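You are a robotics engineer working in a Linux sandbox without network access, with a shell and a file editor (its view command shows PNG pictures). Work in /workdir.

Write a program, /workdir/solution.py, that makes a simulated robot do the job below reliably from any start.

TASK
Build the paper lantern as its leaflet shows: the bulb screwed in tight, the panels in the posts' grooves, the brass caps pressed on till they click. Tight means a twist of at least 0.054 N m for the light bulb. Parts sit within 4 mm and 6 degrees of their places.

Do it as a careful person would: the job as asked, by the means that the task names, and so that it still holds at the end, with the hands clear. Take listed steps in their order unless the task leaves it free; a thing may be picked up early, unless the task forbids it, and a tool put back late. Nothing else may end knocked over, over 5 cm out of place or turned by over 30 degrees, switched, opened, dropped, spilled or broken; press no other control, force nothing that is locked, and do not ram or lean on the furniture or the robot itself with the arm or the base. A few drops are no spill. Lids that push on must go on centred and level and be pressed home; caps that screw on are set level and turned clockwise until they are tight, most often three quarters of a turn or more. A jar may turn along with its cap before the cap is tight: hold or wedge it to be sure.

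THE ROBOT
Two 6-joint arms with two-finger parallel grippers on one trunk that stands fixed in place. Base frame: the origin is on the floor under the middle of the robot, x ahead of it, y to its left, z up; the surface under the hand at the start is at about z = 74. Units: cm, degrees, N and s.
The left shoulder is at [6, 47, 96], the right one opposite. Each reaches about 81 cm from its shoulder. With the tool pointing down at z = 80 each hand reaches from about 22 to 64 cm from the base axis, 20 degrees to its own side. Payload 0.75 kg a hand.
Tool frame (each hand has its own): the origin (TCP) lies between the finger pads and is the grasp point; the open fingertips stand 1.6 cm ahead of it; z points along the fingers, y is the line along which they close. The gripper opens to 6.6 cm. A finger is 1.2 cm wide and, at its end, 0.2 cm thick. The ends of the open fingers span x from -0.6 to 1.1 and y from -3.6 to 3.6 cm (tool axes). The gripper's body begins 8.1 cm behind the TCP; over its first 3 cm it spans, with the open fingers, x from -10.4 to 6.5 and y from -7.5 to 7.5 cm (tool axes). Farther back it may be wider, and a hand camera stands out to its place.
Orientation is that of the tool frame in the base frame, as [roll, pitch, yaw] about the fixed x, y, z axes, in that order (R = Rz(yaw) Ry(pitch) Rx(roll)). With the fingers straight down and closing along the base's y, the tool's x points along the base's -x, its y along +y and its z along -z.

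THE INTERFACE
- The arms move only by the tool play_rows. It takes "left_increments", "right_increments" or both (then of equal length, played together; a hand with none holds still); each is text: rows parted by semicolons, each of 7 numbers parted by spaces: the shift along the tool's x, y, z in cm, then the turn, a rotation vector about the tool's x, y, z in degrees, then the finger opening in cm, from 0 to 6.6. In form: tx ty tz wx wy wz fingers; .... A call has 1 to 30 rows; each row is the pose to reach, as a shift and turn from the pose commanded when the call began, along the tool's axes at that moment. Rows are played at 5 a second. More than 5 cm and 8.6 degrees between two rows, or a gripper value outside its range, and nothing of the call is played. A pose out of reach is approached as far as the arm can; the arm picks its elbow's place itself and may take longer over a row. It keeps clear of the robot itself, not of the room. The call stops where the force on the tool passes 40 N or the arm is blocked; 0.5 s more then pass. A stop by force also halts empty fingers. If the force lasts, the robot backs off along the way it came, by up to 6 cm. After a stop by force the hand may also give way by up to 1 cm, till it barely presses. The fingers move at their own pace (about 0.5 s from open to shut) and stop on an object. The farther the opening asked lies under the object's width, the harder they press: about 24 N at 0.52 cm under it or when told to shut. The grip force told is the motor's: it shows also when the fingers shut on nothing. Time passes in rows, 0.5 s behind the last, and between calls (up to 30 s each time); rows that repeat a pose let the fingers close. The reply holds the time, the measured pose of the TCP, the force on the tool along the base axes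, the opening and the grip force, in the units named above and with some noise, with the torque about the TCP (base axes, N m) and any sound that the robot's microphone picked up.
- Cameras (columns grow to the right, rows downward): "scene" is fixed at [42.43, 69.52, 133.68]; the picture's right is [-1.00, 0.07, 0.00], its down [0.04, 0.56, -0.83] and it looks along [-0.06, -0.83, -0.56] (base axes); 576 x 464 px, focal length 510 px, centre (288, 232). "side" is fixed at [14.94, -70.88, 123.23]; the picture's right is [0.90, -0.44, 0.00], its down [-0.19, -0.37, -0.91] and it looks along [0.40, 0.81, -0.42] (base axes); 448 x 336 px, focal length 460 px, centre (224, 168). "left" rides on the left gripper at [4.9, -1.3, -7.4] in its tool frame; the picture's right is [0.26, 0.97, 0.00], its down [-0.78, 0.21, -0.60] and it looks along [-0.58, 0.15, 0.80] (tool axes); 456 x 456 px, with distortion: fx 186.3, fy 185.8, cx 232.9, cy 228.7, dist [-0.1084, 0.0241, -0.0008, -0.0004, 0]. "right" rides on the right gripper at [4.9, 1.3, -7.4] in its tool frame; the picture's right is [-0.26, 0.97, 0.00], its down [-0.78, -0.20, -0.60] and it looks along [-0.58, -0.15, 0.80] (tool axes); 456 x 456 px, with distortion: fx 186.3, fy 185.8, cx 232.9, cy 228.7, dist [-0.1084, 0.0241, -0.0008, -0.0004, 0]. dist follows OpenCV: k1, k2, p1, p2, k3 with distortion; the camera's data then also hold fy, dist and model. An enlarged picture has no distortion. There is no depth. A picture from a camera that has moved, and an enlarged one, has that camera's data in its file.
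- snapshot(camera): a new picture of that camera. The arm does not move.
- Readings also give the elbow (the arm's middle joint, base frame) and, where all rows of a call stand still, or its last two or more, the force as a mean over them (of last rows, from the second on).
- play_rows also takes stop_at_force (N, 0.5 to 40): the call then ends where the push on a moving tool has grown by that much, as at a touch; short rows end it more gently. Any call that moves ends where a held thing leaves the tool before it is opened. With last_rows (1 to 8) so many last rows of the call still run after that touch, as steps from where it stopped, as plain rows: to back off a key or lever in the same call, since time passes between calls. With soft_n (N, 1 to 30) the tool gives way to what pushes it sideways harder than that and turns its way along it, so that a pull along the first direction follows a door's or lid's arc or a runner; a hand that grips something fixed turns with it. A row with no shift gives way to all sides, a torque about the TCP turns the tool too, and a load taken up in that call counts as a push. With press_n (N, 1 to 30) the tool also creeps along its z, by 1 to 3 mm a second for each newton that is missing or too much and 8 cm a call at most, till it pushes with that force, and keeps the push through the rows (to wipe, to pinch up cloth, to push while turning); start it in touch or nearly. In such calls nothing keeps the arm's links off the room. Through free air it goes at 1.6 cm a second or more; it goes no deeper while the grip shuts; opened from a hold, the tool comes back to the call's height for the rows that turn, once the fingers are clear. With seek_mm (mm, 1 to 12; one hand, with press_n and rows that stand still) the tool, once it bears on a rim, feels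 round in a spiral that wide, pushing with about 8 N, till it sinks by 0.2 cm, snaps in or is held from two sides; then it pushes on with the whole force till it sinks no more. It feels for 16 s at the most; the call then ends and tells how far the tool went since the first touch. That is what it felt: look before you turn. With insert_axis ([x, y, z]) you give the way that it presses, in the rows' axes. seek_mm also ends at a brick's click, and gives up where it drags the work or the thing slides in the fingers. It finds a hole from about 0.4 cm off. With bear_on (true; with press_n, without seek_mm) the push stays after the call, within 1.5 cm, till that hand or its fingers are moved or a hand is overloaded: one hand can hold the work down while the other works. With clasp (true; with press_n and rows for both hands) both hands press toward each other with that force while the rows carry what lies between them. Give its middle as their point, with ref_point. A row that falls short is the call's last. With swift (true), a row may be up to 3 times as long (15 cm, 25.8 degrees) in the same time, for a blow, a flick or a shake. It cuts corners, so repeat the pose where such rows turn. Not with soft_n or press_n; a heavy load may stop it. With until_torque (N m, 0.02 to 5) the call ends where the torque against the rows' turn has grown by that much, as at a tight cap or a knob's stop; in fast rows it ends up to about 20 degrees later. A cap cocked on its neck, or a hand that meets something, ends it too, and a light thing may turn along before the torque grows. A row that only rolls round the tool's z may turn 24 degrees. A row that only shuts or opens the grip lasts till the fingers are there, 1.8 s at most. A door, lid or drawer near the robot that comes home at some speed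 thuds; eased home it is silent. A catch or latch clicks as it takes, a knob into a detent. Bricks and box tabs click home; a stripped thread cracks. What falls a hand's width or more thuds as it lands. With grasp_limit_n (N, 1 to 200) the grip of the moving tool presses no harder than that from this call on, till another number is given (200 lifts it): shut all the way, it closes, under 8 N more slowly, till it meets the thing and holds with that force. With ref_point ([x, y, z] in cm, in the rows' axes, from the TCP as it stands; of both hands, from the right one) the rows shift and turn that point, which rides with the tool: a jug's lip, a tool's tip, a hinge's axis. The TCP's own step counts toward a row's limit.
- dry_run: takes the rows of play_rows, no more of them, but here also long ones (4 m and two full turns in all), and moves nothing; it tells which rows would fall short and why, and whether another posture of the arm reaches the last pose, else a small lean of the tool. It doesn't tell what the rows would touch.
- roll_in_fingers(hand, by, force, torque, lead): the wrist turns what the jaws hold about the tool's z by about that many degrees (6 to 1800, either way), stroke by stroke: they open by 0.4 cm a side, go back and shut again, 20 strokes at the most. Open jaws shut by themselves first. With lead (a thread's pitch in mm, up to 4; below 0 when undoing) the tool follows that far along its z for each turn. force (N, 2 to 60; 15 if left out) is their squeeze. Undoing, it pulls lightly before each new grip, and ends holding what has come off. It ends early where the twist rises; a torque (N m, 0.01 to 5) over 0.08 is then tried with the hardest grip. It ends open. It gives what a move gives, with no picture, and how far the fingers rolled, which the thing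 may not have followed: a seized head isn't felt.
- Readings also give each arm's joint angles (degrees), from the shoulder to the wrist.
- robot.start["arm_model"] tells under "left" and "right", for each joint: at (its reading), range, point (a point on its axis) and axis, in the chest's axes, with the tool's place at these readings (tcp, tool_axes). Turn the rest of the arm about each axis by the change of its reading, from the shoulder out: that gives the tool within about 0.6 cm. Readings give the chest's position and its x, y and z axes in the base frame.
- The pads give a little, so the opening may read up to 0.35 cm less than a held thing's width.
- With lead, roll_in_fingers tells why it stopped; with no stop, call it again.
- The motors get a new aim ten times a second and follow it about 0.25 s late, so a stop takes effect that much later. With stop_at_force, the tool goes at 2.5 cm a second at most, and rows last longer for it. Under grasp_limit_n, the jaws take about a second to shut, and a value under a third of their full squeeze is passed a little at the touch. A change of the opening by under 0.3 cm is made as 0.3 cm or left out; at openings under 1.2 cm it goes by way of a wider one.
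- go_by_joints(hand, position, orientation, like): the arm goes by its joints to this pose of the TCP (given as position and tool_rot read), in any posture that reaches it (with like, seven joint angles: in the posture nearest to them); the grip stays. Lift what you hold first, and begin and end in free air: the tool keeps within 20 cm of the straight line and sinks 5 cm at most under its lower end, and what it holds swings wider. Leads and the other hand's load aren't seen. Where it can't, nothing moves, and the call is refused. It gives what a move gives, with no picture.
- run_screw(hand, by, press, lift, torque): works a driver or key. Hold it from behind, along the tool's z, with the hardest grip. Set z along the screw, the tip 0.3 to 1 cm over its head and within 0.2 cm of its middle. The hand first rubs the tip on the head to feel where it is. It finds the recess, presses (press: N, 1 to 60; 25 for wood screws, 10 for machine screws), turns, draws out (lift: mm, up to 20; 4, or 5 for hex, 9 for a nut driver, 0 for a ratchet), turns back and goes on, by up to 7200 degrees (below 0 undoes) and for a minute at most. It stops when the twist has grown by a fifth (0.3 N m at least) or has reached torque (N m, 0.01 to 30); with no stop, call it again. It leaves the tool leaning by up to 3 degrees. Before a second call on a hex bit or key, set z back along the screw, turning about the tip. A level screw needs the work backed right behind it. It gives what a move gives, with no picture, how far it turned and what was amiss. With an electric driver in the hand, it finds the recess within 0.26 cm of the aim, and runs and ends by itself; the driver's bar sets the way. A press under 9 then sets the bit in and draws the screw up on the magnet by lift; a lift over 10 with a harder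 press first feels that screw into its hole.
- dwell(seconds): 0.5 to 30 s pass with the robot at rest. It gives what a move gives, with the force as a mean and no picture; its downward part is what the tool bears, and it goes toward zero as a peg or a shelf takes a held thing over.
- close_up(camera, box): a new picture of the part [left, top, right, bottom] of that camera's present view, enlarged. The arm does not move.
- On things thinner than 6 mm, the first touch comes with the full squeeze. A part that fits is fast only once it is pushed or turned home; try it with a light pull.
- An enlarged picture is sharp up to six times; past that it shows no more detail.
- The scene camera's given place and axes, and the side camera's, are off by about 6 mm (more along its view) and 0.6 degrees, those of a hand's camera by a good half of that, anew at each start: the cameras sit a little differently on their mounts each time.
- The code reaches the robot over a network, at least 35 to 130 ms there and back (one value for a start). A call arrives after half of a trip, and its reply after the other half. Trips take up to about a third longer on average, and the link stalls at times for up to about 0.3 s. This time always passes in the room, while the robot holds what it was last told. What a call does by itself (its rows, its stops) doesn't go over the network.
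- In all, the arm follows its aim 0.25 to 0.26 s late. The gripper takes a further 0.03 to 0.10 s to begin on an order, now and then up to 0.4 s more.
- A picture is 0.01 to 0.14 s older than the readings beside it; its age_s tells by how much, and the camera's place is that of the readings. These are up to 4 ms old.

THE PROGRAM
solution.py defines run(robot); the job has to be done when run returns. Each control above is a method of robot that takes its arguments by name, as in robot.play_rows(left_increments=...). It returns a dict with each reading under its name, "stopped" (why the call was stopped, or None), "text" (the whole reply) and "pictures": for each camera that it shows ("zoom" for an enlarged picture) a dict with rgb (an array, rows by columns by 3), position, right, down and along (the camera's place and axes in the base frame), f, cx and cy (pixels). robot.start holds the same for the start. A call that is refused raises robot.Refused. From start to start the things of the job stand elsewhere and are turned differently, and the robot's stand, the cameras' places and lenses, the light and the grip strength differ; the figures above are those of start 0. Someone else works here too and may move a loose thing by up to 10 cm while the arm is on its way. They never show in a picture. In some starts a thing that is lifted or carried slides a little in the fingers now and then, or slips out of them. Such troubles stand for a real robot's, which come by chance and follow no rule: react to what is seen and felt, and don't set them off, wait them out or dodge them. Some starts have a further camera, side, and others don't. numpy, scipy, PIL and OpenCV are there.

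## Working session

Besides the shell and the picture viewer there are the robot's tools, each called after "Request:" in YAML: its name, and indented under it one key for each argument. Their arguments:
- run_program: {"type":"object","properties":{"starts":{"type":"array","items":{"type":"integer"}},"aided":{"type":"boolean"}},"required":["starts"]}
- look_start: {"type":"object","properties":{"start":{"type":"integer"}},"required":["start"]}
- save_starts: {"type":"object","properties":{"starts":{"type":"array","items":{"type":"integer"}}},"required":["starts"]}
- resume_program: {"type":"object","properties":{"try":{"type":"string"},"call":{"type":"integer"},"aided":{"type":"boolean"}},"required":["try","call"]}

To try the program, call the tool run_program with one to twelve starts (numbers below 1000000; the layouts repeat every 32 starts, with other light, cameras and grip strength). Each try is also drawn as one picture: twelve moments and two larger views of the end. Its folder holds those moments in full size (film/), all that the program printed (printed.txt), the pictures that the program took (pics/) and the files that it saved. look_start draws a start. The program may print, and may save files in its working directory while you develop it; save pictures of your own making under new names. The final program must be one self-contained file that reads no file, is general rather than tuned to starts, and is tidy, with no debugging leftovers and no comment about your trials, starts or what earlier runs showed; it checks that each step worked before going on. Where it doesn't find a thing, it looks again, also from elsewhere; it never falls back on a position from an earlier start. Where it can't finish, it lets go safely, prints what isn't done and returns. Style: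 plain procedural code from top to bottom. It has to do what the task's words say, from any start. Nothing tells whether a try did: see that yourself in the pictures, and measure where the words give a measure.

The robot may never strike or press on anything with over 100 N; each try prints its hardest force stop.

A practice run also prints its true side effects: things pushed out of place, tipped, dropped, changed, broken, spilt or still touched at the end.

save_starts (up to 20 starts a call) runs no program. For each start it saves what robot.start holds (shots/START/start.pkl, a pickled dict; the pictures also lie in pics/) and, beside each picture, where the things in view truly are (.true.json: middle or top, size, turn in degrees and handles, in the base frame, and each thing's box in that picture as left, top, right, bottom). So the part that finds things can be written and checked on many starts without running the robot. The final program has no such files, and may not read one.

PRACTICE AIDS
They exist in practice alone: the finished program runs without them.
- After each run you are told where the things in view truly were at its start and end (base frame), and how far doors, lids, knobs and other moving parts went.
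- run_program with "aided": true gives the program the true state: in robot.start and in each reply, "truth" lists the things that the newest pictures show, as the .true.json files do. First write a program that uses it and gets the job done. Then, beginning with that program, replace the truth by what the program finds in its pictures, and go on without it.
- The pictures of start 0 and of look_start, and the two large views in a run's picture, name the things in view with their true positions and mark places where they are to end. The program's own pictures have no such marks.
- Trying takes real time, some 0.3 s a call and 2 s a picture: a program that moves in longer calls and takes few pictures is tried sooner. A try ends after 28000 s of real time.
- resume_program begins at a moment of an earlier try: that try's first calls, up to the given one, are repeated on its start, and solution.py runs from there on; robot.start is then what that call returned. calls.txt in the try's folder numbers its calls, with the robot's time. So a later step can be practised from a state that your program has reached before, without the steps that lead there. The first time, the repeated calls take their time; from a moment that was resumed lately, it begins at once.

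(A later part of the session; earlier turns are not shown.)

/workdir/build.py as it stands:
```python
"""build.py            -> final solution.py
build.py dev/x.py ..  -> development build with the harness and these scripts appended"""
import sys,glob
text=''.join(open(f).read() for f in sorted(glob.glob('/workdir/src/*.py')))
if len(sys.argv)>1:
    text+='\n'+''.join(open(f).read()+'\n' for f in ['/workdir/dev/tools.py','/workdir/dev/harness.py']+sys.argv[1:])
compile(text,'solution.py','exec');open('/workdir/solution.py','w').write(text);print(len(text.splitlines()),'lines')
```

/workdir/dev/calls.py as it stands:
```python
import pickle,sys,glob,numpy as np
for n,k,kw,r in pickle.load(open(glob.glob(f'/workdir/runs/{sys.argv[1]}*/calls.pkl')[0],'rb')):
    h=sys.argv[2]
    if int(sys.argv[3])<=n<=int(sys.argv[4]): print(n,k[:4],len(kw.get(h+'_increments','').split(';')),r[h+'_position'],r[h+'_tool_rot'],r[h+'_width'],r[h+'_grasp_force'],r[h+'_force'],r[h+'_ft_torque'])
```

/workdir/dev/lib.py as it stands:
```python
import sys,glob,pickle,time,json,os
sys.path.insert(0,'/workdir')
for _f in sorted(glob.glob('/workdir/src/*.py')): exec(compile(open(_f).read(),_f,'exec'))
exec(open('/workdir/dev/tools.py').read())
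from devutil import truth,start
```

```bash
cd /workdir && cat dev/t_path.py; ./lg 032_start33 see | sed -n '/^\[645 /,/^\[675 /p' | cut -c1-170 | head -50; python3 dev/calls.py 032_start33 left 660 670 | cut -c1-200;
```

```text
# t_path.py RUN view call hand : clearance of each body along a call's rows
exec(open('/workdir/dev/lib.py').read())
run,v,n,h=sys.argv[1],int(sys.argv[2]),int(sys.argv[3]),sys.argv[4]
cell,view=pickle.load(open(glob.glob(f'/workdir/runs/{run}*/views/%04d.pkl'%v)[0],'rb'))
calls={c[0]:c for c in pickle.load(open(glob.glob(f'/workdir/runs/{run}*/calls.pkl')[0],'rb'))}
arm=cell['arms'][h];T=forward(SHOULDER[h],arm['aim']);q0=joints(cell,h)
rows=np.array([[float(x) for x in r.split()] for r in calls[n][2][h+'_increments'].split(';')])
for k,r in enumerate(rows):
    P=T@from_twist(r[:6]*(1,1,1,DEG,DEG,DEG));q=posture(SHOULDER[h],P)-arm['aim']+q0
    B=arm_at(cell,h,q[None]);best=[]
    for name in parts(cell):
        if holder_of(cell,name): continue
        fx=box_list([(pose_of(cell,name),shape_of(name)['boxes'])])
        g=[gaps([b],fx)[0] for b in B];best.append((round(min(g),1),name,int(np.argmin(g))))
    print(k,forward(shoulder(cell,h),q)[:3,3].round(1),(q/DEG).round(),sorted(best)[:2])
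[645 1196s]    reply play_rows stopped in row 9 (left hand): the held thing left the tool; the commanded pose is now the measured one
[646 1197s] lose cap 4
[646 1197s] !! Trouble: cap 4 is no longer in the hand.
[647 1197s]    see 647 left cap 4 q0.10 n154 s1 REJECTED [-0.09  0.05 -0.09] [-0.1 -0.6  0.1]
[648 1197s]    see 648 side cap 4 q0.15 n64 s5 REJECTED [0.2  0.3  0.04] [-0.1 -0.7  0. ]
[649 1197s]    see 649 left cap 4 q0.09 n157 s0 REJECTED [ 0.02  0.01 -0.02] [ 0.1  0.6 -0. ]
[651 1202s]    see 651 left cap 4 q0.12 n126 s2 REJECTED [-0.15  0.01 -0.24] [-0.6 -0.1 -0. ]
[651 1202s]   -> is_at cap 4 False
[653 1202s]    see 653 scene cap 4 q0.68 n20 s4 REJECTED [-0.39  0.8  -0.01] [-0.4  0.4  0.1]
[653 1202s]    see 653 scene cap 4 q0.41 n41 s6 REJECTED [ 0.01  0.37 -0.96] [ 3.9  0.8 -0. ]
[653 1202s]    see 653 scene cap 4 q0.57 n23 s1 REJECTED [0.   0.05 0.39] [ 6.3 -0.1  0. ]
[653 1202s]    see 653 scene cap 4 q0.59 n20 s10 REJECTED [0.01 0.62 1.15] [-2.9  1.7 -0. ]
[653 1202s]    see 653 scene cap 4 q0.46 n37 s1  [ 0.    0.02 -0.39] [-1.4  1.2 -0. ]
[653 1202s]    see 653 scene cap 4 hidden
[653 1202s]    see 653 scene cap 4 q0.27 n39 s2 REJECTED [ 0.   -0.35  0.5 ] [0.2 0.7 0. ]
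[653 1202s]    see 653 scene cap 4 q0.60 n24 s6 REJECTED [ 0.01 -0.12 -1.07] [-0.1  1.1 -0. ]
[653 1202s]    see 653 scene cap 4 q0.73 n26 s1 REJECTED [ 0.   -0.04 -0.18] [ 2.6 -1.5  0. ]
[653 1202s]    see 653 scene cap 4 q0.46 n29 s5 REJECTED [ 0.01 -0.51  0.52] [4.7 2.  0. ]
[653 1202s]    see 653 scene cap 4 q0.55 n20 s4 REJECTED [0.   0.46 0.53] [13.4 -0.6 -0. ]
[653 1202s]   -> examine scene camera cap 4 [39.83 -7.03] False 
[655 1202s]    see 655 side cap 4 q0.32 n53 s8 REJECTED [ 0.01 -0.91 -0.9 ] [-5.8 -0.5  0. ]
[655 1202s]    see 655 side cap 4 q0.84 n46 s4  [-0.   -0.3  -0.09] [-16.3   0.3   0.1]
[655 1202s]    see 655 side cap 4 q0.35 n63 s3 REJECTED [ 0.   -0.12  0.03] [-13.6  -0.5  -0.1]
[655 1202s]    see 655 side cap 4 q0.31 n46 s1 REJECTED [-0.    0.11 -0.23] [-5.4 -0.5 -0. ]
[655 1202s]    see 655 side cap 4 q0.33 n30 s4 REJECTED [ 0.01 -0.78  0.4 ] [-9.5 -0.9  0.1]
[655 1202s]    see 655 side cap 4 q0.31 n56 s0 REJECTED [ 0.   -0.08 -0.06] [-4.1 -0.3  0. ]
[655 1202s]    see 655 side cap 4 q0.88 n44 s10  [-0.01  0.96 -0.02] [25.7  1.5 -0. ]
[655 1202s]    see 655 side cap 4 q0.36 n39 s1 REJECTED [ 0.01 -0.46 -0.21] [-4.3 -0.8 -0.1]
[655 1202s]    see 655 side cap 4 q0.32 n46 s2 REJECTED [ 0.01 -0.35 -0.46] [-5.   0.6 -0. ]
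[655 1202s]    see 655 side cap 4 q0.35 n42 s1 REJECTED [0.   0.13 0.35] [ 3.  -0.4 -0. ]
[655 1202s]    see 655 side cap 4 q0.30 n36 s11 REJECTED [-0.19 -1.42 -0.02] [-0.2 -0.1 -0.1]
[655 1202s]   -> examine side camera cap 4 [39.83 -6.03] True [38.97 -5.52 74.85] yaw -58.7 tilt 90.3
[655 1202s] pick_up right cap 4 lean 10 az 3 at [-0.99  0.13  1.3 ] [38.97 -5.52 74.85] yaw -58.7 tilt 90.3
[658 1217s]    see 658 right cap 4 q0.83 n212 s1  [-0.07 -0.   -0.07] [-0.3 -0.2  0. ]
[665 1224s]    see 665 right cap 4 q0.25 n211 s5 REJECTED [-0.04 -0.23  0.19] [-16.3  -4.7   0.6]
[666 1224s]    see 666 right cap 4 q0.28 n161 s2 REJECTED [0.33 0.17 0.22] [-11.8 -10.    8.8]
[666 1224s]   -> line_up None sd 0.931 mm [397.1 -56.9 791.1] deg [ 68.   69.5 -69.2]
[666 1224s]   -> pick_up width 2.41
[666 1224s] put_down right [ 55.62 -39.65  74.91] yaw 150.0 tilt 90.0
[667 1238s]    reply play_rows heard: pop, pop, pop
[669 1239s]    see 669 right cap 4 q0.32 n181 s2 REJECTED [-0.1   0.33  0.04] [-13.2   0.5   2.1]
[670 1239s]    see 670 side cap 4 q0.22 n57 s1 REJECTED [-0.02  0.47 -0.2 ] [1.3 9.  3.3]
[671 1239s]    see 671 right cap 4 q0.25 n183 s4 REJECTED [0.52 0.79 0.03] [-18.7   0.1   1.6]
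[672 1239s]    see 672 side cap 4 q0.41 n39 s1 REJECTED [-0.25  0.11 -0.01] [-9.9  1.  -4. ]
[672 1239s]   -> line_up None sd 0.996 mm [ 556.6 -393.3  796.1] deg [-110.4   29.6  110.7]
[674 1242s]   -> hover mm [ 0.6 -1.   0.5] deg [-0.1  0.1  0.2]
[675 1243s]   -> ease_in mm [ 0.4 -0.1  1.6] deg [ 0.2 -0.2  0.3] F [-0. -0. -1.] read [-3.  -0.7  6. ]
660 play 1 [15.25, 33.66, 117.84] [179.7, 21.0, 124.4] 6.57 0.1 [1.5, -2.8, 3.6] [-0.21, -0.06, -0.03]
661 play 1 [15.25, 33.66, 117.84] [179.7, 21.0, 124.5] 6.57 0.0 [1.2, -2.4, 3.8] [-0.2, -0.07, -0.05]
662 play 1 [15.25, 33.66, 117.83] [179.7, 21.0, 124.4] 6.57 0.0 [1.2, -2.3, 3.9] [-0.22, -0.08, -0.04]
663 play 1 [15.25, 33.66, 117.83] [179.7, 21.0, 124.4] 6.57 0.0 [1.1, -2.5, 2.8] [-0.19, -0.06, -0.01]
664 play 1 [15.25, 33.66, 117.83] [179.7, 21.0, 124.4] 6.57 0.1 [0.3, -2.7, 2.8] [-0.2, -0.06, 0.01]
667 play 1 [15.25, 33.66, 117.83] [179.7, 21.0, 124.4] 6.57 0.0 [1.0, -3.1, 3.8] [-0.18, -0.08, -0.06]
668 play 1 [15.25, 33.66, 117.83] [179.7, 21.0, 124.4] 6.57 0.0 [1.1, -2.3, 3.2] [-0.22, -0.08, -0.03]
```

```bash
cd /workdir && python3 build.py dev/s_full.py; python3 dev/t_path.py 032_start33 666 667 right | cut -c1-200 | head -14;  python3 dev/calls.py 032_start33 right 656 669 | cut -c1-200; ./vw 032_start33 4 400 658 665 666 669
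```

```text
3038 lines
0 [39.  -7.5 80.2] [54. 41. 79. -9. 58. 57.] [(np.float64(0.5), 'frame', 3), (np.float64(0.6), 'post 1', 5)]
1 [37.9 -7.6 81.3] [55. 40. 79. -9. 60. 57.] [(np.float64(0.6), 'frame', 3), (np.float64(1.1), 'post 1', 3)]
2 [36.8 -7.8 82.6] [56. 38. 80. -9. 62. 56.] [(np.float64(1.0), 'frame', 3), (np.float64(1.7), 'post 1', 3)]
3 [35.5 -8.1 83.9] [57. 36. 81. -9. 65. 56.] [(np.float64(1.9), 'post 1', 3), (np.float64(2.4), 'frame', 3)]
4 [35.7 -7.8 85.4] [57. 35. 80. -9. 66. 56.] [(np.float64(2.7), 'frame', 3), (np.float64(3.1), 'post 1', 3)]
5 [36.5 -7.4 87.5] [56. 34. 77. -9. 69. 56.] [(np.float64(2.4), 'frame', 5), (np.float64(2.9), 'post 1', 5)]
6 [37.3 -7.1 89.9] [56. 33. 74. -8. 72. 56.] [(np.float64(2.2), 'frame', 5), (np.float64(2.7), 'post 1', 5)]
7 [38.1 -7.  92.7] [55. 32. 71. -8. 75. 55.] [(np.float64(2.1), 'frame', 5), (np.float64(2.6), 'post 1', 5)]
8 [39.1 -7.6 95.2] [54. 30. 68. -9. 78. 56.] [(np.float64(2.1), 'frame', 6), (np.float64(2.5), 'post 1', 6)]
9 [ 41.  -10.   96.7] [ 51.  29.  67. -11.  80.  57.] [(np.float64(2.5), 'post 1', 6), (np.float64(3.5), 'frame', 6)]
10 [ 42.8 -12.8  98.4] [ 48.  28.  67. -13.  83.  58.] [(np.float64(3.2), 'frame', 4), (np.float64(3.9), 'post 1', 6)]
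11 [ 44.5 -15.9 100.1] [ 45.  26.  66. -15.  86.  60.] [(np.float64(3.3), 'frame', 6), (np.float64(4.9), 'cap 2', 6)]
12 [ 45.9 -19.3 102. ] [ 42.  25.  66. -17.  89.  61.] [(np.float64(5.1), 'frame', 6), (np.float64(6.0), 'base', 0)]
13 [ 47.1 -22.9 104. ] [ 39.  23.  65. -19.  92.  63.] [(np.float64(6.0), 'base', 0), (np.float64(6.0), 'bulb', 0)]
656 play 1 [15.19, -33.95, 117.91] [-179.8, 20.9, -125.0] 2.64 0.0 [0.9, -0.5, -1.4] [0.13, -0.05, 0.03]
657 play 21 [39.14, -5.97, 80.53] [178.7, 10.0, -179.1] 5.05 0.0 [0.5, 0.9, 3.1] [-0.16, 0.16, -0.03]
659 play 2 [39.25, -6.12, 78.83] [179.1, 9.8, -178.8] 5.05 0.1 [-2.2, -2.9, 2.6] [-0.12, 0.13, -0.06]
660 play 3 [39.73, -5.72, 76.11] [178.8, 10.0, -178.8] 5.05 0.0 [-6.2, -5.6, 3.1] [-0.18, -0.01, -0.08]
661 play 1 [39.71, -5.79, 76.08] [178.7, 10.5, -178.4] 5.02 0.1 [5.6, 9.8, -2.8] [-0.16, 0.04, -0.01]
662 play 1 [39.69, -5.91, 76.08] [178.7, 10.2, -178.8] 5.02 0.1 [3.8, 7.1, -3.8] [0.14, -0.14, 0.06]
663 play 3 [39.76, -6.18, 76.01] [178.8, 10.1, -179.0] 2.41 30.5 [5.2, 7.3, 1.0] [-0.04, 0.01, 0.02]
664 play 6 [39.86, -6.46, 80.27] [179.5, 9.7, -179.3] 2.41 30.1 [1.1, 1.6, -5.9] [0.2, -0.1, 0.08]
667 play 30 [54.46, -37.99, 82.13] [179.4, 9.6, 65.4] 2.41 29.7 [-1.4, -0.5, 2.0] [-0.01, -0.03, 0.03]
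668 play 3 [54.36, -38.71, 80.56] [179.9, 9.3, 60.0] 2.41 30.6 [0.1, 0.4, 2.7] [-0.07, 0.2, -0.02]
```

View /tmp/m.png

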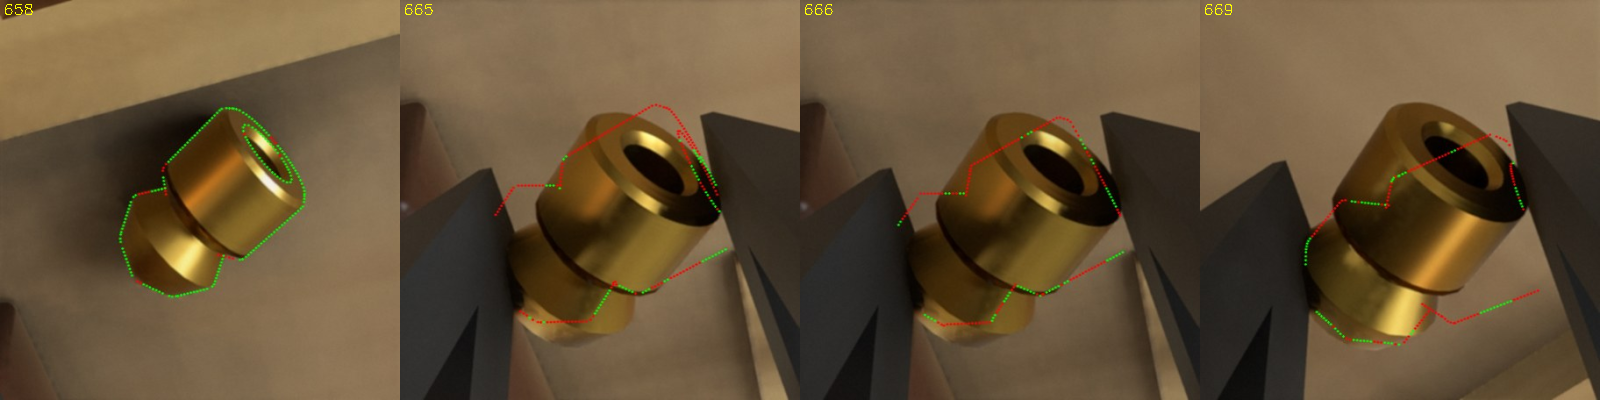

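```bash
cd /workdir && grep -h "no longer in the hand" runs/0[23]*/log.txt | grep Trouble | sed 's/.*Trouble: //' | sed 's/ [0-9] / /' | sort | uniq -c
```

```text
      2 bulb is no longer in the hand.
      2 cap is no longer in the hand.
      1 frame is no longer in the hand.
```

```bash
cd /workdir && grep -h "no longer in the hand" runs/0[23]*/log.txt | head -30 | cut -c1-100; for f in runs/032_start*/log.txt; do grep -A2 "held thing left" $f | grep "lose\|let_go\|!!" | cut -c1-60 | head -3; done
```

```text
[124 319s] !! Trouble: bulb is no longer in the hand.
[624 1229s] !! Trouble: cap 1 is no longer in the hand.
[103 218s] !! Trouble: bulb is no longer in the hand.
[646 1197s] !! Trouble: cap 4 is no longer in the hand.
[449 820s] !! Trouble: frame is no longer in the hand.
[646 1197s] lose cap 4
[646 1197s] !! Trouble: cap 4 is no longer in the hand.
[449 820s] lose frame
[449 820s] !! Trouble: frame is no longer in the hand.
```

```bash
cd /workdir && python3 build.py dev/s_full.py && rm -rf /tmp/src_034 && cp -r src /tmp/src_034; (nohup sh -c 'for s in 0 1 2 3 4 6 7 8 9 11 12 13 14 15; do V=1 OMP_NUM_THREADS=1 nice python3 dev/mock.py $s; done' > /tmp/mock_b.txt 2>&1 &)
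```

```text
3038 lines
```

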